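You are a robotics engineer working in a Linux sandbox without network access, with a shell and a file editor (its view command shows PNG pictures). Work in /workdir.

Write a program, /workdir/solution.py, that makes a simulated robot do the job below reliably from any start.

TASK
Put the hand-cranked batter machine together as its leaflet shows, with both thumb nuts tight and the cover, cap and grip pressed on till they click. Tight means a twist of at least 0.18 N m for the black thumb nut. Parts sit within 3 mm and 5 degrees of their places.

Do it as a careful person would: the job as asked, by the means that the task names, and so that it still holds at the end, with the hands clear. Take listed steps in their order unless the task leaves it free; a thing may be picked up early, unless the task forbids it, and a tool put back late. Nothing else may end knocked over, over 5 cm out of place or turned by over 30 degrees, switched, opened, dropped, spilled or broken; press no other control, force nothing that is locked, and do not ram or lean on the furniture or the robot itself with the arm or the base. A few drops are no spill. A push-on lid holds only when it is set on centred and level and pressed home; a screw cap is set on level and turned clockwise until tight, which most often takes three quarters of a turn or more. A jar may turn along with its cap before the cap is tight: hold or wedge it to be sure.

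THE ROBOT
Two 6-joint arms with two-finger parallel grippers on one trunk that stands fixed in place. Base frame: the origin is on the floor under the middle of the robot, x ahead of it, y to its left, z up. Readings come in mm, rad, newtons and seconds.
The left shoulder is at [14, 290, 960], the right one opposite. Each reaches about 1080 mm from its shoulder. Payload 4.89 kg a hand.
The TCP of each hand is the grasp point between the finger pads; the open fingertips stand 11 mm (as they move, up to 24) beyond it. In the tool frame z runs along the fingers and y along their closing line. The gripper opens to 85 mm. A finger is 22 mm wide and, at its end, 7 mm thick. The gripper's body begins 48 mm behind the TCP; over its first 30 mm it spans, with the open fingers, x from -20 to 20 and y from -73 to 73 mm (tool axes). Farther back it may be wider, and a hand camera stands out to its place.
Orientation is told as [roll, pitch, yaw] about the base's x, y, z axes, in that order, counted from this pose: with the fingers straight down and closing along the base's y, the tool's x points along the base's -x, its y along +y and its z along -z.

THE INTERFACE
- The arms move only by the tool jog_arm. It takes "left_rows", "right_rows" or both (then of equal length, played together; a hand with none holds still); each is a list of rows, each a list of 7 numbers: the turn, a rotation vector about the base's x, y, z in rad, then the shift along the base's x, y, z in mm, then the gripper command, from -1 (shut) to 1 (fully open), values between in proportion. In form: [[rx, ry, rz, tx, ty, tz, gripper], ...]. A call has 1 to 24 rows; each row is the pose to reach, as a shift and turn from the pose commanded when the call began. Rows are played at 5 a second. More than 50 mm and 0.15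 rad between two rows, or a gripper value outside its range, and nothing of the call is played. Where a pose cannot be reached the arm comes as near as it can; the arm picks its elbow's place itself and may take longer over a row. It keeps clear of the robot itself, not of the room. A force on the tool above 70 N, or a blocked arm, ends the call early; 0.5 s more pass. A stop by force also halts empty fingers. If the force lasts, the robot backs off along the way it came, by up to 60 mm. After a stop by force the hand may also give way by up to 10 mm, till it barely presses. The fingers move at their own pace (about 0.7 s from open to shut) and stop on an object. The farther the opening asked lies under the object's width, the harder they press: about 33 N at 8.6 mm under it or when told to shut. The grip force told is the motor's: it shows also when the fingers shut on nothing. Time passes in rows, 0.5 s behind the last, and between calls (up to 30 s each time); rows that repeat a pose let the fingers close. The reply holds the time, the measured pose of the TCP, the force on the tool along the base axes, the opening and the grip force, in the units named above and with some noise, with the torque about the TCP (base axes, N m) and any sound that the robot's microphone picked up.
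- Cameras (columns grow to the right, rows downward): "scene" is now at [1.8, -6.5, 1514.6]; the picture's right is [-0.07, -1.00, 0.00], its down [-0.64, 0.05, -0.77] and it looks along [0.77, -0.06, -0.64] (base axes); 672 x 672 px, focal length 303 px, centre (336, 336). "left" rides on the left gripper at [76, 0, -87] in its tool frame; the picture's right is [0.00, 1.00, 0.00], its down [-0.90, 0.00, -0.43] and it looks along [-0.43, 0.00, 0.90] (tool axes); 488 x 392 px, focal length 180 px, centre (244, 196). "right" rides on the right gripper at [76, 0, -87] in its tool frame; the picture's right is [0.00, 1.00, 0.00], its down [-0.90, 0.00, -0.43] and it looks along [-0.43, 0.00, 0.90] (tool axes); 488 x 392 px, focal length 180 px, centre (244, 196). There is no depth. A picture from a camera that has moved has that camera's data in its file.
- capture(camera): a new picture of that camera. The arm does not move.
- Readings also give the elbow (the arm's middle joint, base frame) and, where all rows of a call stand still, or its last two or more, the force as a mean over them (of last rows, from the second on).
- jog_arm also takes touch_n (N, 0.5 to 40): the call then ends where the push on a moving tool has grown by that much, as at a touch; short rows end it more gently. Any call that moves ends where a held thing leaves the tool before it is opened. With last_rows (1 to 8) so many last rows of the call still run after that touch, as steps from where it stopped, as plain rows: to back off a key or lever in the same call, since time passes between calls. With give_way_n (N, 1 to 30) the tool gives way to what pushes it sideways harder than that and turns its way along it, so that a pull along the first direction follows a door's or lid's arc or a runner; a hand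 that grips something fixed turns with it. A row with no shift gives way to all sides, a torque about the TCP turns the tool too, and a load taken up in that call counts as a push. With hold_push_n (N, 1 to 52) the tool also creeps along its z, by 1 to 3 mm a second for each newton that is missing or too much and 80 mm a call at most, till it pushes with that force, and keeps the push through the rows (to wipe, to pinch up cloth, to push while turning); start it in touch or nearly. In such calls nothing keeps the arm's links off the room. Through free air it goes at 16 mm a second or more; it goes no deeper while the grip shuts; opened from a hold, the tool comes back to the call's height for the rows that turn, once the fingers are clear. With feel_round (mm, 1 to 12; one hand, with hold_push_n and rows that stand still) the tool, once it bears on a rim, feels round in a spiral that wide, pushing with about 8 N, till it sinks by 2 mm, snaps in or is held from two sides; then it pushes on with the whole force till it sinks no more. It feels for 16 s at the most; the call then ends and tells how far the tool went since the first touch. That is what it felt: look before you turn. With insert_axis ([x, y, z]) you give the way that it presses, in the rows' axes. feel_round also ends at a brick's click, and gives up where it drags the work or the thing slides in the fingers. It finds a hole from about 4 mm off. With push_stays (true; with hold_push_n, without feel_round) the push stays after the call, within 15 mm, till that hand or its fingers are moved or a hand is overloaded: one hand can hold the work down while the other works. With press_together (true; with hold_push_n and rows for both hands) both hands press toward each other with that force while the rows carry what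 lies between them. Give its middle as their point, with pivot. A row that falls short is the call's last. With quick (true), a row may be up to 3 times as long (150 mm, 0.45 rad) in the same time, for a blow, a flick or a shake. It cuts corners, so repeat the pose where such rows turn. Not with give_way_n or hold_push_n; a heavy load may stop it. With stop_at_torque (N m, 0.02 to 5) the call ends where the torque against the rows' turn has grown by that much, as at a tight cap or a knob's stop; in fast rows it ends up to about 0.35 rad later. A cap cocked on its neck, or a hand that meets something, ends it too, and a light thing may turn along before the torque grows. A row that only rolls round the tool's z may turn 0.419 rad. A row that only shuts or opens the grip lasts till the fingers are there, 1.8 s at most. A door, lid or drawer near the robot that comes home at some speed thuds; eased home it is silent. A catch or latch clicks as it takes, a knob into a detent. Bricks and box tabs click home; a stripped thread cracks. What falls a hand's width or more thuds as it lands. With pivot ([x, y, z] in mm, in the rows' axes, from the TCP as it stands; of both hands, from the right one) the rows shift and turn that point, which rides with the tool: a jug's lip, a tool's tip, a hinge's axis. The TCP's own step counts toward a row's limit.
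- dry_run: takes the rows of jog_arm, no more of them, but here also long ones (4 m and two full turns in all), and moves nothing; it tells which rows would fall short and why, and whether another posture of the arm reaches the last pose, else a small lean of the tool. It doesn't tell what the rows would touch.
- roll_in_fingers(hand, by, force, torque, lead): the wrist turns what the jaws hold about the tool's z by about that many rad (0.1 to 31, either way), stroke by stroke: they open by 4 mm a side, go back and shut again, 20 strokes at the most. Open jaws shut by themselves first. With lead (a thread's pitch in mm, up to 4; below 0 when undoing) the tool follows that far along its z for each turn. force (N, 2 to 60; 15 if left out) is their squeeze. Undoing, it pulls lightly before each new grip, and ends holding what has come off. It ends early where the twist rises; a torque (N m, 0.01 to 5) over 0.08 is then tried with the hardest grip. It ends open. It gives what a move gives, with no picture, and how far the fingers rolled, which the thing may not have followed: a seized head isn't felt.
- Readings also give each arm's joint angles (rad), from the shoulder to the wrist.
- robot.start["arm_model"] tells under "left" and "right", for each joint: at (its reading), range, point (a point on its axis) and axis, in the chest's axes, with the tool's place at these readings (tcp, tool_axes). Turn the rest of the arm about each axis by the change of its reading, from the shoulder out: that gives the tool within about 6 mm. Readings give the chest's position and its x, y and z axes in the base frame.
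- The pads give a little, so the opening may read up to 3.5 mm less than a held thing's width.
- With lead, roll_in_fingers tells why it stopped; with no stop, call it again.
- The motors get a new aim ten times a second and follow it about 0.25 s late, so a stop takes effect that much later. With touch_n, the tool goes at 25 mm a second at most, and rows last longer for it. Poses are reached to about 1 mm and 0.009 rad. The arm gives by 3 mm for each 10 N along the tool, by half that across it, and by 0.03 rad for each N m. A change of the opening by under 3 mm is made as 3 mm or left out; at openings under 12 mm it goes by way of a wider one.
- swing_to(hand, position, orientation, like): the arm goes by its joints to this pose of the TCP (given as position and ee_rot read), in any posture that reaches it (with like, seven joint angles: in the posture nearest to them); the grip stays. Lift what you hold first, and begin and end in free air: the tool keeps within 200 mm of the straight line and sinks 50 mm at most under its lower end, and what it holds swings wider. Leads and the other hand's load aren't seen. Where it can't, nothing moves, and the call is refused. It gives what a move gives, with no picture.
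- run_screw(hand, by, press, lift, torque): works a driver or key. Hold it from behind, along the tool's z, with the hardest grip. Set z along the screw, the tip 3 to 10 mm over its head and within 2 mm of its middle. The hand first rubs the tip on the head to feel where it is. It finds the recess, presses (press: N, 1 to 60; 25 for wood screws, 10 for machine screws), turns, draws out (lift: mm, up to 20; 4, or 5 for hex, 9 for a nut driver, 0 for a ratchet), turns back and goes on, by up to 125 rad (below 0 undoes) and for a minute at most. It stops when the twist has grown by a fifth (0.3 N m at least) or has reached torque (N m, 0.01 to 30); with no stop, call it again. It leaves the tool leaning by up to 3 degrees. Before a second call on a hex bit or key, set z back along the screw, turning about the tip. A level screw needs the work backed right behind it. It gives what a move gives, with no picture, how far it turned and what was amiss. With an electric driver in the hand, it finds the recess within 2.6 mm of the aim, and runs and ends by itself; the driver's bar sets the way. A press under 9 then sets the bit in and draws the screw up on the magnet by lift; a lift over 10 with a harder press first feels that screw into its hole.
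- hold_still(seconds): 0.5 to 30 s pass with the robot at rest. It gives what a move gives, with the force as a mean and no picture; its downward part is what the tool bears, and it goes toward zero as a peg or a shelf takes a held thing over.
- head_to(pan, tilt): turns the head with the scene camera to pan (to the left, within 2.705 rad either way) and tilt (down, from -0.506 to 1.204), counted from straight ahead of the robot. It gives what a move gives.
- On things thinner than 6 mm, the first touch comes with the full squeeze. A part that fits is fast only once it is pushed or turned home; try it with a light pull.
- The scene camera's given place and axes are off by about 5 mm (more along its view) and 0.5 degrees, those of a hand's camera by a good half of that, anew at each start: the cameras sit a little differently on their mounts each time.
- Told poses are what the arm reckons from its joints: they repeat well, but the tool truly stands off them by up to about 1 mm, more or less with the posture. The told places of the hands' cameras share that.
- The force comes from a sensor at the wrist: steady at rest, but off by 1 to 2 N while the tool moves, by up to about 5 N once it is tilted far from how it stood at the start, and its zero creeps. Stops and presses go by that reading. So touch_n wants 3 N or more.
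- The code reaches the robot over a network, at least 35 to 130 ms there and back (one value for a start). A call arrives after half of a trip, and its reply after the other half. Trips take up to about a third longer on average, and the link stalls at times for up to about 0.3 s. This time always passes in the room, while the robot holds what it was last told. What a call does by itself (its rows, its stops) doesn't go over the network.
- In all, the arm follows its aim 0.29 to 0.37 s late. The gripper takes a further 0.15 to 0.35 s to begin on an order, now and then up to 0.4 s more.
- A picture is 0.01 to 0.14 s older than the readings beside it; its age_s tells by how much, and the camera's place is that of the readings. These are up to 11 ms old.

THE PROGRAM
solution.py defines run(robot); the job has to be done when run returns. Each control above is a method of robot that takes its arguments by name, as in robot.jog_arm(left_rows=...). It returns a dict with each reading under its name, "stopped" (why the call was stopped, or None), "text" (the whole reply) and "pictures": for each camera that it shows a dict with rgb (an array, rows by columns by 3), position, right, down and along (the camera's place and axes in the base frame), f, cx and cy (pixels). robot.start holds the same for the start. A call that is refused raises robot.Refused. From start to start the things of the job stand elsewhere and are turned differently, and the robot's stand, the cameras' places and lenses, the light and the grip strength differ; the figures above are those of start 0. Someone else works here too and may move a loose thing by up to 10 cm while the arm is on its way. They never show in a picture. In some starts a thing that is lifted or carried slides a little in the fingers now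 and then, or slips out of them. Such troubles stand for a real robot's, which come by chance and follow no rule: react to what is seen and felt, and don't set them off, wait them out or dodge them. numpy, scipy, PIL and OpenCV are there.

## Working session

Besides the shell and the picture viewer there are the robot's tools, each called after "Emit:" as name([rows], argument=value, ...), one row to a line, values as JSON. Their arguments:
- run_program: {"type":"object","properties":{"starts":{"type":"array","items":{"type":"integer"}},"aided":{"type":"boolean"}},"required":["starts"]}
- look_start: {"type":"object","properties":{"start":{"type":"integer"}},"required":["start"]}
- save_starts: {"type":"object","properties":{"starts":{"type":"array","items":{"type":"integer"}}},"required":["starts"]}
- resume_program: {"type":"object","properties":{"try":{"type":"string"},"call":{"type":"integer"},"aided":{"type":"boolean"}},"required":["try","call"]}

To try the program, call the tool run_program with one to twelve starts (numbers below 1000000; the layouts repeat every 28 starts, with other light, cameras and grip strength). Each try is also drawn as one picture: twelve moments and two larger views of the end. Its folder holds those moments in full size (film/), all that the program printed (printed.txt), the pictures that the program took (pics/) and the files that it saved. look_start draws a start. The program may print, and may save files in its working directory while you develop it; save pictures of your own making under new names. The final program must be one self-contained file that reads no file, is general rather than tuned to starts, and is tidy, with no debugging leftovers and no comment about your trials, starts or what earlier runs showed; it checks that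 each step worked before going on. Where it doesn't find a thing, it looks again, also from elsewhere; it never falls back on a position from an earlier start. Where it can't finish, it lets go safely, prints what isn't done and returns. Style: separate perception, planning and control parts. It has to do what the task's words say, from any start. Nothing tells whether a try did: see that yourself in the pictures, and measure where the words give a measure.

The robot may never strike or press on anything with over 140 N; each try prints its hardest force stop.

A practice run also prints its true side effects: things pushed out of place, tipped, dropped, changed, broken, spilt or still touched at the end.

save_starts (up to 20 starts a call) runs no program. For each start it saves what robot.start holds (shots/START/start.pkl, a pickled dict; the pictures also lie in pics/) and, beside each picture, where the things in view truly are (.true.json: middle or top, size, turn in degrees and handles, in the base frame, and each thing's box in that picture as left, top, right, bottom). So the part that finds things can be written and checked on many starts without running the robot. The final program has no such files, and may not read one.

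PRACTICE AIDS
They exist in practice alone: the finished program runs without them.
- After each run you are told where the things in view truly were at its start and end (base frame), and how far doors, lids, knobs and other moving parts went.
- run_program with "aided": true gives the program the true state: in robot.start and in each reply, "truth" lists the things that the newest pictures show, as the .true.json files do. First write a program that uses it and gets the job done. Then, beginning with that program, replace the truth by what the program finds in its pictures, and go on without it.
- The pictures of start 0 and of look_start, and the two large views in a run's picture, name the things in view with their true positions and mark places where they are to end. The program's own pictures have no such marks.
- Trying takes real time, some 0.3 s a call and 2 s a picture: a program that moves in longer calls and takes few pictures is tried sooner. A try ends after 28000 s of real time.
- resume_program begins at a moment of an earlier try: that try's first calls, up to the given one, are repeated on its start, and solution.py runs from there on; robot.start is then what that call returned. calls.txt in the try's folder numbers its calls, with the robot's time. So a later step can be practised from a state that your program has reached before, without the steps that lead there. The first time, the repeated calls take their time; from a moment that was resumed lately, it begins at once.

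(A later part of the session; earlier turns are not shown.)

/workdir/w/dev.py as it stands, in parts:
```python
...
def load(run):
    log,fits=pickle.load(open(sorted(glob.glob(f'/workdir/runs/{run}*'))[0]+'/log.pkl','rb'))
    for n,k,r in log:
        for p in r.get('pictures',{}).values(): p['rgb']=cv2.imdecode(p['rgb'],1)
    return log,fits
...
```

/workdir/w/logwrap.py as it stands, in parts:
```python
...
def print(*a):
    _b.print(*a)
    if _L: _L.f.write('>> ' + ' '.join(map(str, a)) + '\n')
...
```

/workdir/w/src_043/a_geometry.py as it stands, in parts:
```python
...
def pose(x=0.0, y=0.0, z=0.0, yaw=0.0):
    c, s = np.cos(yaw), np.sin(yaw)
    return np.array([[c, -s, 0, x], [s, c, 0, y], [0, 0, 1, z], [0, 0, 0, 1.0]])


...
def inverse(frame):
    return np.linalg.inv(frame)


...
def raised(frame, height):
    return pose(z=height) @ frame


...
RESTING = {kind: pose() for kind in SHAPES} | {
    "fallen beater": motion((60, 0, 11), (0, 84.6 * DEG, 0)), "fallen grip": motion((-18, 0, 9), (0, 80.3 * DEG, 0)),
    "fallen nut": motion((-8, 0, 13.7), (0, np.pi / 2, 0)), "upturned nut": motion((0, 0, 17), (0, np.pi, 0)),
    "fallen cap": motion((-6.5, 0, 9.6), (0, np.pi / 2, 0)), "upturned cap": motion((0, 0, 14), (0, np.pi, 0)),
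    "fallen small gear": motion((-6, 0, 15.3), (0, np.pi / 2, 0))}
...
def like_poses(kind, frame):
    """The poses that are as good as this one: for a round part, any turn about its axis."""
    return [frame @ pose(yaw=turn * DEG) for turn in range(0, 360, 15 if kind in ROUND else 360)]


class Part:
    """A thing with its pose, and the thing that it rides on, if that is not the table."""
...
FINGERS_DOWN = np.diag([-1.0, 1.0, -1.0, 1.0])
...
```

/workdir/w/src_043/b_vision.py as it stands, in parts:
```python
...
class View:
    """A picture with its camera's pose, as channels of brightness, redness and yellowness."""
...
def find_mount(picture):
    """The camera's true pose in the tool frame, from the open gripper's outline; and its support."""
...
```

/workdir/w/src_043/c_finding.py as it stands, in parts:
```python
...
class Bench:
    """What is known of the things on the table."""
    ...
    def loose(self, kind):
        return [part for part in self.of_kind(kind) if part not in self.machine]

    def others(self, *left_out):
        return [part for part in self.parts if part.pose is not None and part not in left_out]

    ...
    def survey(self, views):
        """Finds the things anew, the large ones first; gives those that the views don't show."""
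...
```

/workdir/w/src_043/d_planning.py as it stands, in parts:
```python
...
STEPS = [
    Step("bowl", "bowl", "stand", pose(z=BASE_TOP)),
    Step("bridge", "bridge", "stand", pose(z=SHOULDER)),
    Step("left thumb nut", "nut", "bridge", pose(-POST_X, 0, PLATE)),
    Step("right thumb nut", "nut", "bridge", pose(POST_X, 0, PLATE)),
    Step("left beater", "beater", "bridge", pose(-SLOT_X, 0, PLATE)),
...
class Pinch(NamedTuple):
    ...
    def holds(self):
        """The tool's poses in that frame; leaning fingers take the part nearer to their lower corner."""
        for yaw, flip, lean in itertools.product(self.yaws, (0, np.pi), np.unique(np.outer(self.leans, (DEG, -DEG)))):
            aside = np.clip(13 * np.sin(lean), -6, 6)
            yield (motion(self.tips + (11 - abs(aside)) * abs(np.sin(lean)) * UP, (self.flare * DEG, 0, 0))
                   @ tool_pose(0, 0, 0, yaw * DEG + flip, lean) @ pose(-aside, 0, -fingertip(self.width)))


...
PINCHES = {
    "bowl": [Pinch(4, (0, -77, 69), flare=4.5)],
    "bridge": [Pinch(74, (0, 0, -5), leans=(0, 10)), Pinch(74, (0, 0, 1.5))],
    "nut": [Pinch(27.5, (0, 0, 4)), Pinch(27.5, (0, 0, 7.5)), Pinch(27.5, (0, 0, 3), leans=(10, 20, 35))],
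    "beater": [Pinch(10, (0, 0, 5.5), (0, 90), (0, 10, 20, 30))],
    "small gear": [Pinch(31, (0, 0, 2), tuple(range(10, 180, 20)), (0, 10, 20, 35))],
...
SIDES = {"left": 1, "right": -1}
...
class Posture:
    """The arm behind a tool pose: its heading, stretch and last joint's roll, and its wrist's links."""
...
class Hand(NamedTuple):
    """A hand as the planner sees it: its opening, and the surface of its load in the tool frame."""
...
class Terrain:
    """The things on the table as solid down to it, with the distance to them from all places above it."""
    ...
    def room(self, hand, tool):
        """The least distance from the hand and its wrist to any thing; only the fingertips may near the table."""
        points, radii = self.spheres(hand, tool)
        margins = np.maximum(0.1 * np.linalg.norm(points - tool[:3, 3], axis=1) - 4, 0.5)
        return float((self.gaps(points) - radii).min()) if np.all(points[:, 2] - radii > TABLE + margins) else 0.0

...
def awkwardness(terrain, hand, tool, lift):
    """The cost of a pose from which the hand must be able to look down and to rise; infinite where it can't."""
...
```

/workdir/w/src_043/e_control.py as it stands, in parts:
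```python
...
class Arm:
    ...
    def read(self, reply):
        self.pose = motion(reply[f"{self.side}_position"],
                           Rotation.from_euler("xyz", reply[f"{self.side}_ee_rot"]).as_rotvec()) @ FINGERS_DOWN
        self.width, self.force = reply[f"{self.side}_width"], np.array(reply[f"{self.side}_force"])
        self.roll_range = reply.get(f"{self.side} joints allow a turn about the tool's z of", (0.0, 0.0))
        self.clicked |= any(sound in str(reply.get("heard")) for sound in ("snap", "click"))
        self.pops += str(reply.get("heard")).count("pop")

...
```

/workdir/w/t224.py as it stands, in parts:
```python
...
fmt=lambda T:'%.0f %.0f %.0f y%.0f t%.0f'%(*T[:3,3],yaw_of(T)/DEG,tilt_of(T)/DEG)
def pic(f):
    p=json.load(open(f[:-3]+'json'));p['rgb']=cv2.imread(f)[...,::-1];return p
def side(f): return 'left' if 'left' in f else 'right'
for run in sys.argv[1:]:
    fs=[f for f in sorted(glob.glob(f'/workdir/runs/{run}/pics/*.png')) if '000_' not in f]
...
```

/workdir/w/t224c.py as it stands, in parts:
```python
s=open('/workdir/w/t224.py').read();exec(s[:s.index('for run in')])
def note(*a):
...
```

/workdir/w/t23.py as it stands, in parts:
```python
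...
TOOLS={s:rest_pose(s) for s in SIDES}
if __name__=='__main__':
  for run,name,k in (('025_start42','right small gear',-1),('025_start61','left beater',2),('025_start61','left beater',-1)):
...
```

View /workdir/runs/043_start244/film.png

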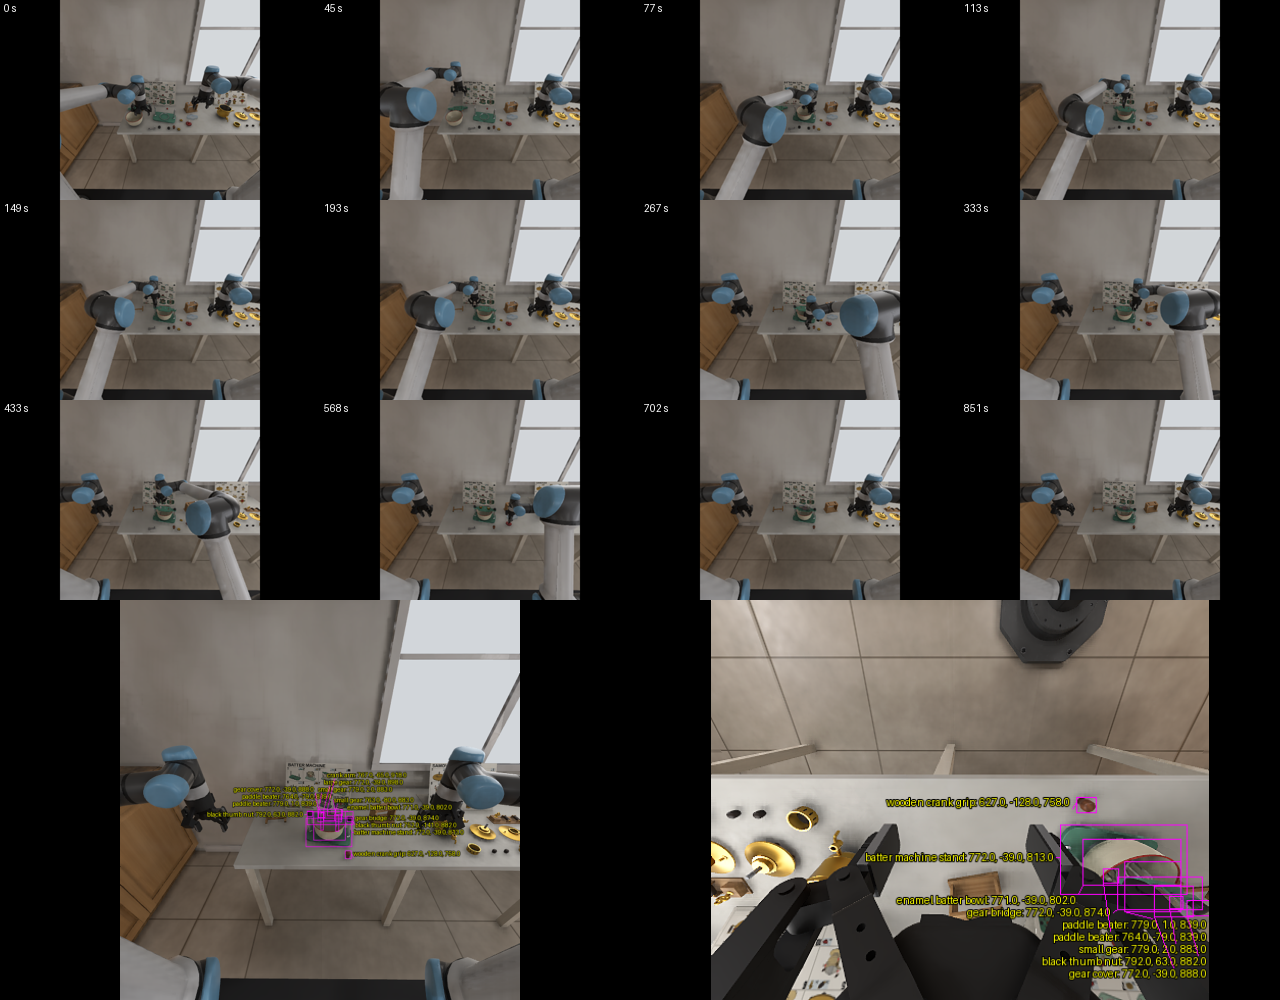

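```bash
cd /workdir && python - <<'EOF'
import cv2,numpy as np
d='runs/043_start244/pics/'
ims=[cv2.imread(d+f) for f in ('333_right.png','337_right.png','344_right.png','352_left.png')]
cv2.imwrite('w/v244.png',cv2.resize(np.vstack([np.hstack(ims[:2]),np.hstack(ims[2:])]),None,fx=1.3,fy=1.3,interpolation=cv2.INTER_CUBIC))
EOF
sed -n 135,291p src/a_geometry.py; sed -n 325,346p runs/043_start244/calls.txt
```

```text
            rim.append((y > 0 and colour, carry(frame, (x, y, z))[:2]))
        for colour, stretch in itertools.groupby(rim, key=lambda point: point[0]):
            half = np.array([point for _, point in stretch])
            if colour:
                result.append((level, colour, False, (np.r_[half, half[::-1] * [1, -1]],)))
    return result


def square(half):
    return oblong(2 * half, 2 * half)


def both_sides(solid, x):
    return solid(x) + solid(-x)


TABLE = 740.0
WORK_AREA = np.array([[540.0, -580.0], [1120.0, 460.0]])
POST_X, SLOT_X, CRANK_LENGTH = 104.0, 40.5, 54.0
BASE_TOP, SHOULDER, STUD_TOP = 16.0, 124.0, 146.0
PLATE, COLLAR, HEAD_TOP, BLADE, HOLDER_TOP = 10.0, 3.0, 23.0, 92.0, 104.0
HUB_TOP, CRANK_TOP, CAP_FOOT, REST_TOP = 29.3, 9.0, 40.5, 12.0
LEAFLET_LEAN, CRANK_DROOP = 30 * DEG, 2 * DEG

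KEYHOLE = mirrored(np.r_[arc(7.25, 0, 0, 0, 56.5, 8), [[4, 22]]])
BRIDGE_OUTLINE = mirrored(np.r_[arc(16, POST_X, 0, 0, 90, 7), [[64.8, 16]], arc(22, 43, 15, 30, 90, 3)])
COVER_OUTLINE = mirrored(np.r_[arc(21, SLOT_X, 0, 0, 90, 12), arc(34.3, 0, 0, 37.8, 90, 12)])
CRANK_OUTLINE = np.r_[arc(12, 0, 0, 38.7, 321.3, 36), arc(9, CRANK_LENGTH, 0, -123.6, 123.6, 28)]

# Each shape stands on z = 0, but for the beater, which hangs from the underside of its collar.
SHAPES = {
    "stand": prism("green", 0, BASE_TOP, oblong(244, 132, 30))
    + prism("steel", BASE_TOP, 21, arc(51.3), arc(47.3))
    + both_sides(lambda x: turned("steel", [(BASE_TOP, 12), (19, 8)], x)
                 + turned("mirror", [(19.5, 8), (SHOULDER - 1, 8)], x, step=1.5, flat_top=False)
                 + turned("steel", [(SHOULDER - 0.5, 8), (SHOULDER, 8)], x)
                 + turned("steel", [(SHOULDER, 4), (STUD_TOP - 1.5, 4), (STUD_TOP, 3)], x), POST_X),
    "bowl": turned("cream", [(0, 45), (6, 45), (20, 65), (40, 75), (65, 80), (88, 81)], step=2, flat_top=False)
    + prism("red", 89.5, 91.5, arc(83, count=120, last=357), arc(79.5, count=120, last=357))[:-1],
    "bridge": prism("green", 0, PLATE, BRIDGE_OUTLINE, KEYHOLE + [SLOT_X, 0], KEYHOLE - [SLOT_X, 0],
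                    arc(4.5, POST_X), arc(4.5, -POST_X))
    + turned("steel", [(PLATE, 4), (19.5, 4), (21, 3)]),
    "nut": turned("black", [(0, 13.1), (14, 13.1), (16, 10.6), (17, 5)], flat_top=False),
    "holder": prism("wood", 0, 8, oblong(144, 84), step=1)
    + both_sides(lambda x: prism("wood", 8, 94, oblong(8, 60, x=x), step=1), 61)
    + prism("wood", 94, HOLDER_TOP, oblong(128, 64, 6), KEYHOLE + [SLOT_X, 0], KEYHOLE - [SLOT_X, 0]),
    "beater": turned("white", [(-BLADE, 11), (-79, 20), (-42, 20), (-30.5, 4)], step=1, flat_top=False,
                     section=lambda half: oblong(4.6, 2 * half))
    + turned("steel", [(-30, 3.5), (-10.5, 3.5), (-10, 7), (-0.5, 7)], step=1, flat_top=False)
    + turned("steel", [(0.1, 11), (COLLAR, 11)])
    + turned("steel", [(COLLAR, 5), (HEAD_TOP - 2, 5)], flat_top=False, section=square)
    + turned("bevel", [(HEAD_TOP - 1.9, 5), (HEAD_TOP, 3.8)], section=square),
    "small gear": prism("gold", 0, 12, cog(9, [(9.6, 1.8), (13, 1.7), (16, 0.5)]), square(5.3)),
    "large gear": prism("red", 0, 12, cog(18, [(23.2, 1.9), (26.5, 1.7), (29.5, 0.6)]))
    + turned("red", [(12, 9), (HUB_TOP, 9)])
    + turned("steel", [(HUB_TOP, 5), (37, 5), (38.5, 4)], section=square)
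    + turned("steel", [(38.5, 3.5), (47.5, 3.5), (49, 2.5)]),
    "cover": prism("clear", 0, 27.5, COVER_OUTLINE, arc(10)),
    "crank": prism("steel", 0, CRANK_TOP, CRANK_OUTLINE, square(5.3))
    + turned("steel", [(CRANK_TOP, 4), (28.5, 4), (30, 3)], CRANK_LENGTH),
    "cap": turned("red", [(0, 9.1), (10, 9.1), (13, 6.8), (14, 3)], flat_top=False),
    "grip": turned("brown", [(0, 9), (4, 9), (8, 8.5), (18, 12), (25, 13), (31, 11.5), (35, 7), (36, 3)],
                   flat_top=False),
    "rest": prism("wood", 0, REST_TOP, oblong(100, 12), oblong(12, 84, x=56), oblong(12, 84, x=-56), step=1),
    "leaflet": [(z, "table", False, (oblong(420, 8) + [0, 4 + z * np.tan(LEAFLET_LEAN)],)) for z in range(0, 266, 5)],
}


def crank_on_edge(side):
    """Slices of the crank as it lies on one of its edges, with the pin towards x."""
    outline = np.c_[[-4.5, 4.5, 4.5, 25, 25, 4.5, 4.5, -4.5], [-38, -38, 23.5, 23.5, 30.5, 30.5, 35, 35]]
    return (prism("steel", 3, 7, oblong(9, 69))[:-1] + prism("steel", 7, 12, outline * [1, side])[:-1]
            + prism("steel", 12, 18, oblong(9, 69) - [0, 3 * side])[:-1]
            + prism("steel", 18, 23.5, oblong(9, 15) - [0, 27 * side])[:-1])


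# The poses in which parts come to rest: upright, fallen over with the top towards x, or on their heads.
CRANK_EDGES = {"fallen crank": 1, "other way fallen crank": -1}
RESTING = {kind: pose() for kind in SHAPES} | {
    "fallen beater": motion((60, 0, 11), (0, 84.6 * DEG, 0)), "fallen grip": motion((-18, 0, 9), (0, 80.3 * DEG, 0)),
    "fallen nut": motion((-8, 0, 13.7), (0, np.pi / 2, 0)), "upturned nut": motion((0, 0, 17), (0, np.pi, 0)),
    "fallen cap": motion((-6.5, 0, 9.6), (0, np.pi / 2, 0)), "upturned cap": motion((0, 0, 14), (0, np.pi, 0)),
    "fallen small gear": motion((-6, 0, 15.3), (0, np.pi / 2, 0))}
RESTING |= {shape: motion((-4.5, -27 * side, 12), (0, np.pi / 2, 0)) @ pose(yaw=86.8 * DEG * side)
            for shape, side in CRANK_EDGES.items()}
SHAPES |= {shape: crank_on_edge(side) for shape, side in CRANK_EDGES.items()}
SHAPES["fallen small gear"] = laid_down(prism("gold", 0, 12, arc(15.3)), RESTING["fallen small gear"])
SHAPES |= {f"fallen {kind}": laid_down(SHAPES[kind], RESTING[f"fallen {kind}"])
           for kind in ("beater", "grip", "nut", "cap")}
SHAPES |= {f"upturned {kind}": [(SHAPES[kind][-1][0] - z, *rest) for z, *rest in SHAPES[kind][::-1]]
           for kind in ("nut", "cap")}
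CORNERS = {kind: np.concatenate([np.c_[line, np.full(len(line), z)] for z, _, _, lines in slices for line in lines])
           for kind, slices in SHAPES.items()}
ROUND = ("bowl", "nut", "cap", "grip", "upturned nut", "upturned cap")


def like_poses(kind, frame):
    """The poses that are as good as this one: for a round part, any turn about its axis."""
    return [frame @ pose(yaw=turn * DEG) for turn in range(0, 360, 15 if kind in ROUND else 360)]


class Part:
    """A thing with its pose, and the thing that it rides on, if that is not the table."""

    def __init__(self, kind, frame, base=None):
        self.kind, self.pose, self.base = kind, frame, base
        self.handled = False

    def at(self, frame):
        return Part(self.kind, frame)

    def shape(self):
        """The name of its shape as it stands or lies."""
        shapes = [shape for shape in RESTING if shape.endswith(self.kind)]
        return max(shapes, key=lambda shape: RESTING[shape][2, :3] @ self.pose[2, :3])

    def corners(self):
        return carry(self.pose, CORNERS[self.kind])


FINGERS_DOWN = np.diag([-1.0, 1.0, -1.0, 1.0])


def tool_pose(x, y, z, yaw=0.0, lean=0.0):
    """Fingers down; a lean about the closing line swings them away from the camera's side."""
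    return pose(x, y, z, yaw) @ motion(turn=(0, -lean, 0)) @ FINGERS_DOWN


def finger_shift(width):
    """How far a finger stands (along the tool's y and z) from where it is when wide open."""
    across = width / 2 - 42.5
    return np.array([across, np.sqrt(57.1 ** 2 - (37.6 + across) ** 2) - 43.0])


def fingertip(width):
    return 11.3 + finger_shift(width)[1]


def hand_links(width):
    """The gripper as convex plates: (half extent along the tool's x, corners in its y and z)."""
    shift = finger_shift(width)
    swing = np.arctan2(43.0 + shift[1], 37.6 + shift[0]) - np.arctan2(43.0, 37.6)
    knee = [30.6, -83.2] + pose(yaw=swing)[:2, :2] @ [31.5, -3.8]

    def link(radius, *joints):
        return np.concatenate([arc(radius, *joint, 0, 315, 8) for joint in joints])

    inner, outer = shift + [50.3, -33.7], shift + [68.2, -39.7]
    finger = [(11.0, shift + [[42.5, -26.5], [50, -26.5], [50, 11.3], [42.5, 11.3]]),
              (7.5, shift + [[50, -34], [56, -34], [56, -2], [50, 2]]),
              (7.5, link(6.5, inner, outer)),
              (19.5, link(6.5, inner, (12.7, -76.7))),
              (13.5, link(6.5, outer, knee))]
    palm = (20.0, np.array([[-16, -48], [16, -48], [38, -62], [38, -80], [-38, -80], [-38, -62.0]]))
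    return [palm] + [(half, corners * [side, 1]) for half, corners in finger for side in (1, -1)]


325 762.3 s capture
326 765.2 s jog_arm
327 765.4 s capture
328 769.0 s jog_arm
329 773.1 s jog_arm
330 773.2 s capture
331 776.0 s jog_arm
332 776.1 s capture
333 789.4 s jog_arm
334 793.0 s jog_arm
335 793.1 s capture
336 795.8 s jog_arm
337 795.9 s capture
338 799.5 s jog_arm
339 803.3 s jog_arm
340 803.4 s capture
341 806.0 s jog_arm
342 806.1 s capture
343 818.5 s jog_arm
344 822.0 s jog_arm
345 822.1 s capture
346 825.1 s jog_arm
```

View /workdir/w/v244.png

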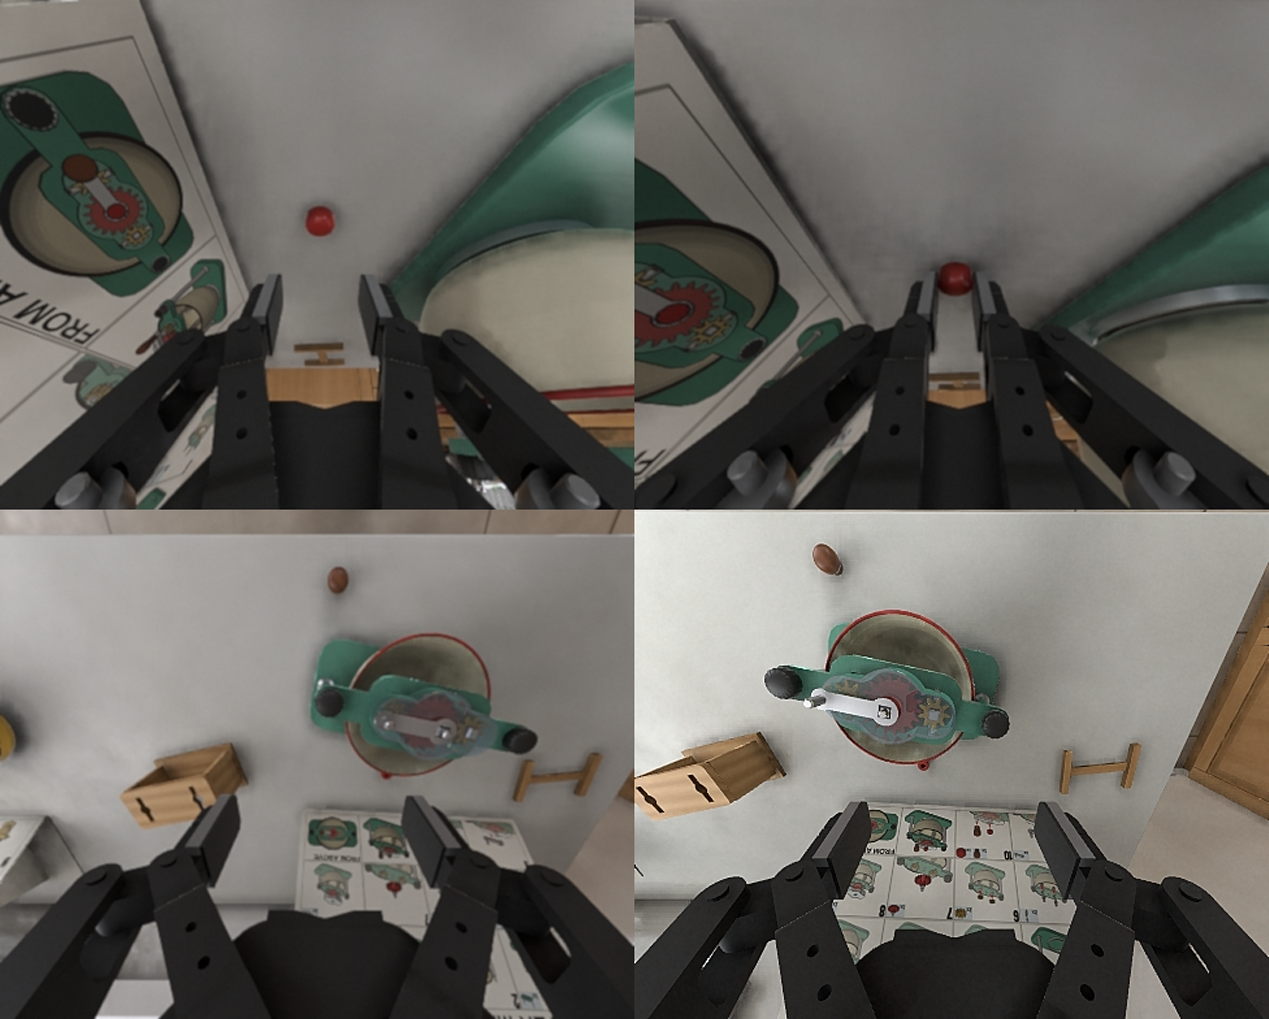

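```bash
cd /workdir && cat > w/t244.py <<'EOF'
s=open('/workdir/w/t224.py').read();exec(s[:s.index('for run in')])
note=lambda *a: print(*a) if a[0] in('plan','found') else None
fs=[f for f in sorted(glob.glob('/workdir/runs/043_start244/pics/*.png')) if '000_' not in f]
if not os.path.exists('/workdir/w/s244.pkl'):
    mounts={s:max([find_mount(pic(f)) for f in fs[:4] if s in f],key=lambda m:m[1])[0] for s in SIDES}
    V=lambda f:View(pic(f),mounts[side(f)],85)
    B=Bench();B.survey([V(f) for f in fs[:4]]);done={'stand':B.machine[0]}
    for step in STEPS[:11]:
        part=B.loose(step.kind)[0];part.pose,part.base,part.handled=done[step.base].pose@step.offset,done[step.base],True
        B.machine.append(part);done[step.name]=part
    cap=B.loose('cap')[0];cap.handled=True
    B.survey([V(f) for f in fs[-20:-16]])
    pickle.dump(([(p.kind,p.pose) for p in B.others(cap)],cap.pose,done['large gear'].pose@STEPS[11].offset),open('/workdir/w/s244.pkl','wb'))
o,cp,goal=pickle.load(open('/workdir/w/s244.pkl','rb'));others=[Part(*a) for a in o];cap=Part('cap',cp)
print(cap.shape(),fmt(cap.pose),[(p.kind,fmt(p.pose)) for p in others[:3]])
T=Terrain(others)
if __name__=='__main__':
  for shape,fr in (('cap',pose(902,-30,740)),('upturned cap',pose(902,-30,740)@RESTING['upturned cap'])):
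    R=[]
    for sd in SIDES:
      for hold in inverse(RESTING[shape])@list(PINCHES[shape][0].holds()):
        for f in like_poses(shape,fr):
            tool=f@hold;h=Hand(sd,33);P=Posture(sd,raised(tool,60))
            R.append((round(T.room(h,tool),1),sd,fmt(tool@FINGERS_DOWN),round(P.stretch),round(P.roll,1),P.reachable,round(awkwardness(T,h,tool,60),1)))
    print(shape);[print('  ',r) for r in sorted(R,reverse=True)[:14]]
EOF
python w/t244.py; cat w/drops.py
```

```text
found stand | stand 771 -38 740 y-101 t0 0.66 0.65
found bowl | bowl 705 267 740 y0 t0 0.84 0.74
found bridge | bridge 910 278 752 y-83 t0 0.58 0.73
found holder | holder 901 -358 740 y-77 t0 0.47 0.72
found large gear | large  682 -286 740 y2 t0 0.37 0.60
found small gear | small  730 -217 740 y-10 t0 0.46 0.73
found small gear | small  613 -173 740 y-5 t0 0.46 0.78
found nut | nut 624 -77 740 y0 t0 0.90 0.99
found nut | nut 636 15 740 y0 t0 0.89 0.93
found grip | grip 626 -127 740 y0 t0 0.77 0.97 | grip 632 -121 756 y0 t0 0.63 0.41 | fallen 625 -134 740 y-105 t0 0.37 0.49
found cap | cap 919 -78 740 y0 t0 0.67 0.87
found cover | cover 769 -343 740 y-89 t0 0.74 0.78
found crank | crank 616 114 740 y-82 t0 0.43 0.63
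found holder | holder 901 -358 740 y-77 t0 0.61 0.73
found grip | grip 626 -128 740 y0 t0 0.78 0.95 | grip 631 -121 756 y0 t0 0.68 0.39 | fallen 626 -129 740 y-125 t0 0.37 0.32
found cap | cap 902 -24 740 y0 t0 0.55 0.55 | cap 898 -38 756 y-0 t0 0.51 0.41 | fallen 901 -27 740 y14 t0 0.53 0.93
fallen cap 895 -29 750 y16 t90 [('leaflet', '990 32 740 y-94 t0'), ('stand', '771 -38 740 y-101 t0'), ('bowl', '771 -38 756 y-101 t0')]
cap
   (28.8, 'right', '908 -28 770 y15 t28', 959, np.float64(0.0), np.False_, inf)
   (28.8, 'right', '908 -28 770 y15 t28', 959, np.float64(0.0), np.False_, inf)
   (28.8, 'left', '908 -28 770 y15 t28', 954, np.float64(0.5), np.False_, inf)
   (28.8, 'left', '908 -28 770 y15 t28', 954, np.float64(0.5), np.False_, inf)
   (26.8, 'right', '909 -30 770 y0 t28', 949, np.float64(0.2), np.False_, inf)
   (26.8, 'right', '909 -30 770 y-0 t28', 949, np.float64(0.2), np.False_, inf)
   (26.8, 'right', '908 -32 770 y-15 t28', 932, np.float64(0.4), np.False_, inf)
   (26.8, 'right', '908 -32 770 y-15 t28', 932, np.float64(0.4), np.False_, inf)
   (26.8, 'right', '908 -27 770 y30 t28', 959, np.float64(0.2), np.False_, inf)
   (26.8, 'right', '908 -27 770 y30 t28', 959, np.float64(0.2), np.False_, inf)
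   (26.8, 'left', '909 -30 770 y0 t28', 973, np.float64(0.3), np.False_, inf)
   (26.8, 'left', '909 -30 770 y-0 t28', 973, np.float64(0.3), np.False_, inf)
   (26.8, 'left', '908 -32 770 y-15 t28', 984, np.float64(0.1), np.False_, inf)
   (26.8, 'left', '908 -32 770 y-15 t28', 984, np.float64(0.1), np.False_, inf)
upturned cap
   (30.2, 'right', '907 -29 769 y15 t22', 930, np.float64(0.0), np.False_, inf)
   (30.2, 'right', '907 -29 769 y15 t22', 930, np.float64(0.0), np.False_, inf)
   (30.2, 'left', '907 -29 769 y15 t22', 932, np.float64(0.5), np.False_, inf)
   (30.2, 'left', '907 -29 769 y15 t22', 932, np.float64(0.5), np.False_, inf)
   (30.0, 'right', '907 -30 769 y0 t22', 923, np.float64(0.2), np.False_, inf)
   (30.0, 'right', '907 -30 769 y0 t22', 923, np.float64(0.2), np.False_, inf)
   (30.0, 'left', '907 -30 769 y0 t22', 947, np.float64(0.3), np.False_, inf)
   (30.0, 'left', '907 -30 769 y0 t22', 947, np.float64(0.3), np.False_, inf)
   (28.3, 'right', '907 -31 769 y-15 t22', 909, np.float64(0.5), np.False_, inf)
   (28.3, 'right', '907 -31 769 y-15 t22', 909, np.float64(0.5), np.False_, inf)
   (28.3, 'left', '907 -31 769 y-15 t22', 956, np.float64(0.1), np.False_, inf)
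   (28.3, 'left', '907 -31 769 y-15 t22', 956, np.float64(0.1), np.False_, inf)
   (26.8, 'right', '906 -28 769 y30 t22', 931, np.float64(0.2), np.False_, inf)
   (26.8, 'right', '906 -28 769 y30 t22', 931, np.float64(0.2), np.False_, inf)
exec(open('/workdir/w/dev.py').read())
import re,collections
NAME={v:k for k,v in KINDS.items()};rows=collections.defaultdict(list);cases=[]
for d in sorted(glob.glob('runs/023_*')):
    run=d[5:];log,fits=pickle.load(open(d+'/log.pkl','rb'));F=dict(f for f in fits if not isinstance(f[0],tuple))
    for blk in open(d+'/calls_log.txt').read().split('==== STEP ')[1:]:
        name=blk.split('\n')[0];kind=[s.kind for s in STEPS if s.name==name][0]
        if 'skip' in blk: rows[kind].append(run[9:]+':skip '+re.search('skip (.*)',blk).group(1)[:18]);continue
        if 'dropped' not in blk: continue
        a,b=blk.split('dropped');n0=int(re.findall(r'#(\d+) capture',a)[-1]);ns=[int(x) for x in re.findall(r'#(\d+) capture',b)][:4]
        get=lambda ns:{(*t['centre'],t['yaw'],t['tilt']) for n in ns for t in log[n][2]['truth'] if t['name']==NAME[kind]}
        prev=[n for n in range(n0) if log[n][0]=='capture'][-6:]
        new=[t for t in get(ns) if all(np.abs(np.subtract(t,o)).max()>1 for o in get(prev+[n0]))]
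        rows[kind].append(run[9:]+':'+(' z%d t%d'%(new[0][2]-740,new[0][4]) if new else ' -'))
        if new: cases.append(dict(run=run,name=name,kind=kind,true=new[0],n=ns,state=F[ns[0]],pics=[(log[n][1]['camera'],log[n][2]['pictures'][log[n][1]['camera']]) for n in ns],truth=[t for n in ns for t in log[n][2]['truth']]))
for k,v in rows.items(): print(k,', '.join(v))
pickle.dump(cases,open('w/drops.pkl','wb'))
```

```bash
cd /workdir && cat w/slips.py | head -30; python - <<'EOF'
import pickle
L=pickle.load(open('/workdir/w/layouts.pkl','rb'))
print(type(L),len(L)); x=L[0] if isinstance(L,list) else list(L.items())[0]; print(str(x)[:600])
EOF
grep -l layouts.pkl w/*.py; grep -h "slipped" runs/0{27,29,30,31,35,39,43}_*/printed.txt | sed 's/left //;s/right //' | sort | uniq -c; grep -l "slipped" runs/0{27,29,30,31,35,39,43}_*/printed.txt | tr '\n' ' '; grep -l dropped w/*.py; cat w/logwrap.py
```

```text
import re,glob,sys
for f in sorted(glob.glob('/workdir/runs/'+sys.argv[1]+'/calls_log.txt')):
    L=open(f).read().split('\n')
    for i,l in enumerate(L):
        if 'slipped out' in l and l.startswith('>>'):
            k=max(j for j in range(i) if L[j].startswith('   gripped'))
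            g=re.search(r' (\d+)s .* p (\S+) ',L[k-2]);e=re.search(r' (\d+)s .* p (\S+) .* F (\S+) .* w(\S+)',L[i-1])
            tr=lambda s:set(re.findall(r'TRUE (\S+ z\S+ yaw \S+ tilt \d+)',s))
            after=set().union(*[tr(x) for x in [x for x in L[i:] if 'capture' in x][:4]])
            if g and e: print(f.split('/')[3],l[3:].split(':')[0],'| grab',g.group(1),g.group(2),'| lost',*e.groups(),'|',tr(L[k-1]),'->',after-tr(L[k-1]))
<class 'dict'> 28
(0, ([{'name': 'batter machine stand', 'centre': [790.0, -27.0, 813.0], 'size': [244.0, 132.0, 146.0], 'yaw': -84.0, 'tilt': 0, 'foot_top_z': [740.0, 886.0], 'box': [294, 325, 364, 376]}, {'name': 'enamel batter bowl', 'centre': [708.0, 271.0, 786.0], 'size': [162.0, 162.0, 92.0], 'yaw': -113.0, 'tilt': 0, 'foot_top_z': [740.0, 832.0], 'box': [208, 345, 263, 394]}, {'name': 'gear bridge', 'centre': [933.0, 213.0, 762.0], 'size': [240.0, 74.0, 21.0], 'yaw': -92.0, 'tilt': 0, 'foot_top_z': [752.0, 773.0], 'box': [235, 328, 296, 342]}, {'name': 'paddle beater', 'centre': [917.0, -322.0, 809.0], '
w/t11.py
w/t12.py
      3 beater: it slipped out of the fingers
      1 bowl: it slipped out of the fingers
      1 bridge: it slipped out of the fingers
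      2 cap: it slipped out of the fingers
      1 cover: it slipped out of the fingers
      5 crank: it slipped out of the fingers
      1 large gear: it slipped out of the fingers
      7 small gear: it slipped out of the fingers
      1 thumb nut: it slipped out of the fingers
runs/027_start118/printed.txt runs/027_start120/printed.txt runs/027_start125/printed.txt runs/027_start127/printed.txt runs/029_start133/printed.txt runs/029_start141/printed.txt runs/030_start205/printed.txt runs/035_start210/printed.txt runs/035_start212/printed.txt runs/035_start213/printed.txt runs/035_start214/printed.txt runs/035_start215/printed.txt runs/039_start222/printed.txt runs/039_start224/printed.txt runs/039_start233/printed.txt runs/043_start240/printed.txt runs/043_start244/printed.txt runs/043_start247/printed.txt w/drops.py
w/x_drop.py

# ---- development wrapper
import pickle as _pk, builtins as _b, traceback as _tb, time as _time, base64 as _b64
_NAMES={'stand':'machine stand','bowl':'batter bowl','bridge':'gear bridge','beater':'paddle beater','small gear':'small gear','large gear':'large gear','crank':'crank arm','nut':'black thumb nut','cover':'gear cover','cap':'hub cap','grip':'crank grip'}
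def _l(v): return ','.join('%g'%round(x,3) for x in v)
class _Log:
    def __init__(s, robot):
        s._r = robot; s.start = robot.start; s.Refused = robot.Refused; s.log = [('start', {}, robot.start)]; s.last = robot.start; s.kind='stand'
        s.f = open('calls_log.txt', 'w')
    def __getattr__(s, name):
        def call(**kw):
            try: r = getattr(s._r, name)(**kw)
            except s.Refused as e:
                print('REFUSED', name, e); raise
            s.log.append((name, kw, r)); n=len(s.log)-1+_BASE
            if 'left_position' in r:
                s.last = r
                h = kw.get('hand') or ('left' if 'left_rows' in kw else 'right')
                rows = kw.get(h + '_rows', [[0] * 7])
                ex = {k[:40]: (('touch' if 'changed by as much' in v else v[:130]) if isinstance(v, str) else v) for k, v in r.items() if v and not k.startswith(('stopped in', 'left_', 'right_', 'left joints', 'right joints', 'chest', 'head', 'text', 'truth', 'time_s', 'pictures'))}
                line = '#%d %.0fs %s n%d %s p %s r %s F %s T %s w%.1f %s' % (n, r['time_s'], h[0], len(rows), ' '.join('%s=%s'%(k[:6],v) for k, v in kw.items() if not k.endswith('t_rows') and k != 'hand'), _l(r[h + '_position']), _l(r[h + '_ee_rot']), _l(r[h + '_force']), _l(r[h + '_wrist_torque']), r[h + '_width'], ex or '')
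            else:
                line = '#%d %s' % (n, name) + ''.join(' | TRUE %s z%g yaw %g tilt %g'%(_l(t['centre'][:2]),t['foot_top_z'][0],t['yaw'],t['tilt']) for t in r.get('truth',[]) if _NAMES[s.kind] in t['name'])
                if _A: _FITS.append((len(s.log)-1,_state(_A)))
            s.f.write(line + '\n'); s.f.flush()
            return r
        return call
_run = run
_L = _A = None
_FITS = []
_BASE = 0
_RESUME = None
def _state(A):
    P=A.bench.parts;ix=lambda p:None if p is None else P.index(p)
    return dict(parts=[(p.kind,p.pose,ix(p.base)) for p in P],handled=[p.handled for p in P],machine=[ix(p) for p in A.bench.machine],done={k:ix(p) for k,p in A.done.items()},arms={s:dict(mounts=list(a.mounts),opening=a.opening,hold=a.hold,part=ix(a.part),width=a.width) for s,a in A.arms.items()})
def _restore(A,S):
    P=[Part(k,T) for k,T,b in S['parts']]
    for p,(k,T,b) in zip(P,S['parts']): p.base=None if b is None else P[b]
    for p,h in zip(P,S.get('handled',[])): p.handled=h
    A.bench.parts=P;A.bench.leaflet=P[0];A.bench.machine=[P[i] for i in S['machine']];A.done={k:P[i] for k,i in S['done'].items()};A.unsure=False
    for s,a in A.arms.items(): a.mounts=S['arms'][s]['mounts'];a.opening=S['arms'][s]['opening']
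def print(*a):
    _b.print(*a)
    if _L: _L.f.write('>> ' + ' '.join(map(str, a)) + '\n')
def note(*a):
    global _A
    if a[0]=='step':
        _L.kind=a[1];_A=a[3];a=('==== STEP',a[2]);_FITS.append((('step',a[1],len(_L.log)-1+_BASE),_state(_A)))
    line='   ' + ' '.join(map(str, a)) + '\n'
    if line!=_L.__dict__.get('line'): _L.f.write(line)
    _L.line=line
def fmt(T): return '%.1f %.1f %.1f yaw %.1f tilt %.1f' % (*T[:3, 3], yaw_of(T) / DEG, tilt_of(T) / DEG)
def _resumed(self):
    _restore(self,_pk.loads(_b64.b64decode(_RESUME)))
    for step in STEPS:
        if step.name not in self.done: self.do(step)
    for arm in self.arms.values(): self.press_again(arm)
def run(robot):
    global _L
    _L = _Log(robot); t = _time.time()
    if _RESUME: Assembly.build=_resumed
    try: _run(_L)
    except Exception: note(_tb.format_exc()); print('CRASH', _tb.format_exc().splitlines()[-1])
    finally:
        import resource; note('real time %.0f cpu %.0f rss %d' % (_time.time() - t, _time.process_time(), resource.getrusage(0).ru_maxrss//1024))
        for n, k, r in _L.log:
            for p in r.get('pictures', {}).values(): p['rgb'] = cv2.imencode('.png', np.asarray(p['rgb']))[1]
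        _pk.dump((_L.log, _FITS), open('log.pkl', 'wb')); _L.f.close()
```

```bash
cd /workdir && sed -i 's/sorted(R,reverse=True)\[:14\]/sorted([r for r in R if r[3]<840],reverse=True)[:24:2]/' w/t244.py && python w/t244.py
```

```text
fallen cap 895 -29 750 y16 t90 [('leaflet', '990 32 740 y-94 t0'), ('stand', '771 -38 740 y-101 t0'), ('bowl', '771 -38 756 y-101 t0')]
cap
   (12.6, 'left', '905 -19 769 y75 t40', 824, np.float64(1.5), np.False_, inf)
   (12.6, 'left', '905 -19 769 y-105 t40', 824, np.float64(1.7), np.False_, inf)
   (5.7, 'right', '905 -41 769 y105 t40', 808, np.float64(1.8), np.False_, inf)
   (5.7, 'right', '905 -41 769 y-75 t40', 808, np.float64(1.4), np.False_, inf)
   (4.0, 'right', '904 -34 770 y120 t20', 838, np.float64(1.9), np.False_, inf)
   (4.0, 'right', '904 -34 770 y-60 t20', 838, np.float64(1.2), np.False_, inf)
   (4.0, 'left', '904 -24 770 y75 t28', 830, np.float64(1.5), np.False_, inf)
   (4.0, 'left', '904 -24 770 y-105 t28', 830, np.float64(1.6), np.False_, inf)
   (2.0, 'right', '902 -30 768 y45 t0', 826, np.float64(0.5), np.False_, inf)
   (2.0, 'right', '902 -30 768 y30 t0', 826, np.float64(0.2), np.False_, inf)
   (2.0, 'right', '902 -30 768 y180 t0', 826, np.float64(2.9), np.False_, inf)
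   (2.0, 'right', '902 -30 768 y165 t0', 826, np.float64(2.6), np.False_, inf)
upturned cap
   (20.0, 'left', '906 -14 766 y75 t52', 822, np.float64(1.4), np.False_, inf)
   (12.6, 'right', '906 -46 766 y-75 t52', 810, np.float64(1.3), np.False_, inf)
   (12.0, 'left', '905 -20 769 y75 t38', 825, np.float64(1.5), np.False_, inf)
   (12.0, 'left', '905 -20 769 y-105 t38', 825, np.float64(1.7), np.False_, inf)
   (5.7, 'right', '905 -40 769 y105 t38', 808, np.float64(1.8), np.False_, inf)
   (5.7, 'right', '905 -40 769 y-75 t38', 808, np.float64(1.4), np.False_, inf)
   (5.7, 'right', '904 -34 769 y120 t22', 839, np.float64(1.9), np.False_, inf)
   (5.7, 'right', '904 -34 769 y-60 t22', 839, np.float64(1.2), np.False_, inf)
   (5.7, 'left', '902 -14 766 y90 t52', 767, np.float64(1.8), np.True_, np.float64(12.8))
   (2.0, 'right', '902 -30 767 y45 t0', 825, np.float64(0.5), np.False_, inf)
   (2.0, 'right', '902 -30 767 y30 t0', 825, np.float64(0.2), np.False_, inf)
   (2.0, 'right', '902 -30 767 y180 t0', 825, np.float64(2.9), np.False_, inf)
```

```bash
cd /workdir && cat w/x_drop.py; ls w/x_*; python w/slips.py '0[23][0-9]_*' | grep -v -E '^02[2-6]' | cut -c1-250; cat w/t12.py | head -30; ls runs | cut -c1-3 | uniq -c | tail -24 | tr '\n' ';'
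```

```text
def _drop_build(self):
    rng=np.random.default_rng(int(abs(self.arms['left'].robot.start['pictures']['scene']['position'][0])*1000))
    self.survey(list(self.bench.parts))
    for step in STEPS[:2]: self.do(step)
    used=[]
    for step in STEPS[2:]:
        goal=self.goal(step);self.done[step.name]=Part(step.kind,goal)
        part=min([p for p in self.bench.loose(step.kind) if p not in used],key=lambda p:distance(p.pose,goal))
        if step.kind=='beater': used.append(part)
        note("step", step.kind, step.name, _View(self))
        try:
            arm=self.take(part,goal)
            T=Terrain(self.bench.others(part))
            route=T.route(arm.hand(),arm.aim,plan_look(T,arm.hand(),step.kind,arm.hold,self.setting(arm,step)))
            rows=[];play=arm.play;arm.play=lambda poses,**o:rows.extend(poses);arm.move(*route,step=30.0);arm.play=play
            k=int(rng.integers(0,2 if step.kind=='beater' else 5));rows=rows[:k+3];arm.part=None
            g=[2*w/85-1 for w in (arm.opening,arm.width+3)];arm.opening=arm.width+3
            arm.jog([np.r_[turn_between(arm.aim,p),(p-arm.aim)[:3,3],g[i>=k]].tolist() for i,p in enumerate(rows)],rows[-1])
            note('dropped',step.name)
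        except Mishap as m: note('skip',m)
        self.survey([])
class _View:
    def __init__(s,A): s.bench,s.arms,s.done=A.bench,A.arms,{k:p for k,p in A.done.items() if p in A.bench.parts}
Assembly.build=_drop_build
w/x_a.py
w/x_drop.py
w/x_drop2.py
w/x_unsure.py
020_start11 bridge | grab 74 925.2,113.5,764.5 | lost 79 906.4,90.8,877.5 -0.3,0.8,0.3 0.0 | {'926,110 z752 yaw -82 tilt 0'} -> {'915,96 z752 yaw -83 tilt 0'}
020_start11 grip | grab 844 730.9,-198,780.7 | lost 855 775.9,-81.2,972.6 -1.3,0.6,-0.9 0.0 | {'743,-195 z736 yaw -74 tilt 80'} -> {'626,-134 z733 yaw -71 tilt 80'}
020_start15 left beater | grab 380 878.3,-262.6,876.6 | lost 382 878.8,-262.7,910.7 -0.3,0,-1.1 0.0 | {'910,-338 z752 yaw -70 tilt 0', '883,-261 z752 yaw -70 tilt 0'} -> {'883,-261 z752 yaw -71 tilt 0'}
020_start16 right small gear | grab 640 626.5,-210.5,766.1 | lost 644 677.3,-150.9,853.3 -0.5,1,0.3 0.0 | {'755,32 z877 yaw 95 tilt 0', '628,-211 z740 yaw -66 tilt 0'} -> {'647,-189 z740 yaw -71 tilt 0'}
020_start8 large gear | grab 527 631.9,-299,796.9 | lost 532 710.7,-195.5,896.2 -0.5,-1.2,-0.2 0.0 | {'636,-297 z740 yaw -70 tilt 0'} -> {'653,-219 z740 yaw -81 tilt 0'}
020_start8 crank | grab 653 619.9,76.5,766.9 | lost 657 712.4,6.1,906.9 -1.1,-0.4,0.7 0.0 | {'620,76 z740 yaw -89 tilt 0'} -> {'687,28 z740 yaw -74 tilt 0'}
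027_start118 right small gear | grab 523 630.1,-198.9,766.7 | lost 530 690.9,-127.7,875.3 0.6,0.7,0.1 34.8 | set() -> set()
027_start120 crank | grab 672 620.6,76.5,766.8 | lost 677 679.8,30.4,867.3 -0.2,0.2,0.6 18.4 | set() -> set()
027_start125 left small gear | grab 541 771.5,-169.4,769 | lost 548 771.3,-165,925.3 0.4,0.4,-2.5 34.8 | set() -> set()
027_start127 left small gear | grab 455 706.3,-252.3,766.2 | lost 461 732.4,-189.8,838.5 0.6,1.3,-0.3 34.8 | set() -> set()
029_start133 large gear | grab 535 678.1,-290.1,795.2 | lost 541 711.1,-204.6,878.1 0.4,-0.2,-0.8 14.0 | set() -> set()
029_start133 cap | grab 710 777.9,-235,768.2 | lost 715 777.9,-235.1,787.5 0.6,0.4,-1 22.0 | set() -> set()
029_start141 bridge | grab 79 907.3,252.3,762.6 | lost 85 882.6,191.2,876.4 -0.9,0,-0.3 78.5 | set() -> set()
038_start215 left small gear | grab 683 698.2,-214.5,766.6 | lost 689 707.8,-185.8,868.2 0.3,0.5,-0.8 35.2 | set() -> set()
exec(open('w/dev.py').read())
LY=pickle.load(open('w/layouts.pkl','rb'));ims=[]
for k in map(int,sys.argv[1:]):
    th,L=LY[k];P=true_parts(th);st=[p for p in P if p.kind=='stand'][0]
    for p in P:
        if p.kind=='bowl':p.pose=raised(st.pose,16)
        if p.kind=='bridge':p.pose=raised(st.pose,124)
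    im=Image.new('RGB',(720,480),'white');d=ImageDraw.Draw(im)
    for p in P+[Part('leaflet',L)]:
        for z,c,t,ls in SHAPES[p.kind][::4]:
            for l in ls:
                q=carry(p.pose,np.c_[l,0*l[:,0]]);d.polygon([(240-y,1060-x) for x,y,_ in q],outline=(0,0,0) if p.kind!='leaflet' else (200,200,200))
    d.text((5,5),str(k),fill='red');d.rectangle([0,0,719,479],outline='blue');ims.append(im)
tile(ims,2)
     12 020;      1 021;     12 022;     10 023;      1 024;     10 025;      1 026;     12 027;      1 028;     12 029;     12 030;      1 031;      1 032;      1 033;      1 034;     12 035;      1 036;      1 037;      1 038;     12 039;      1 040;      1 041;      1 042;     12 043;
```

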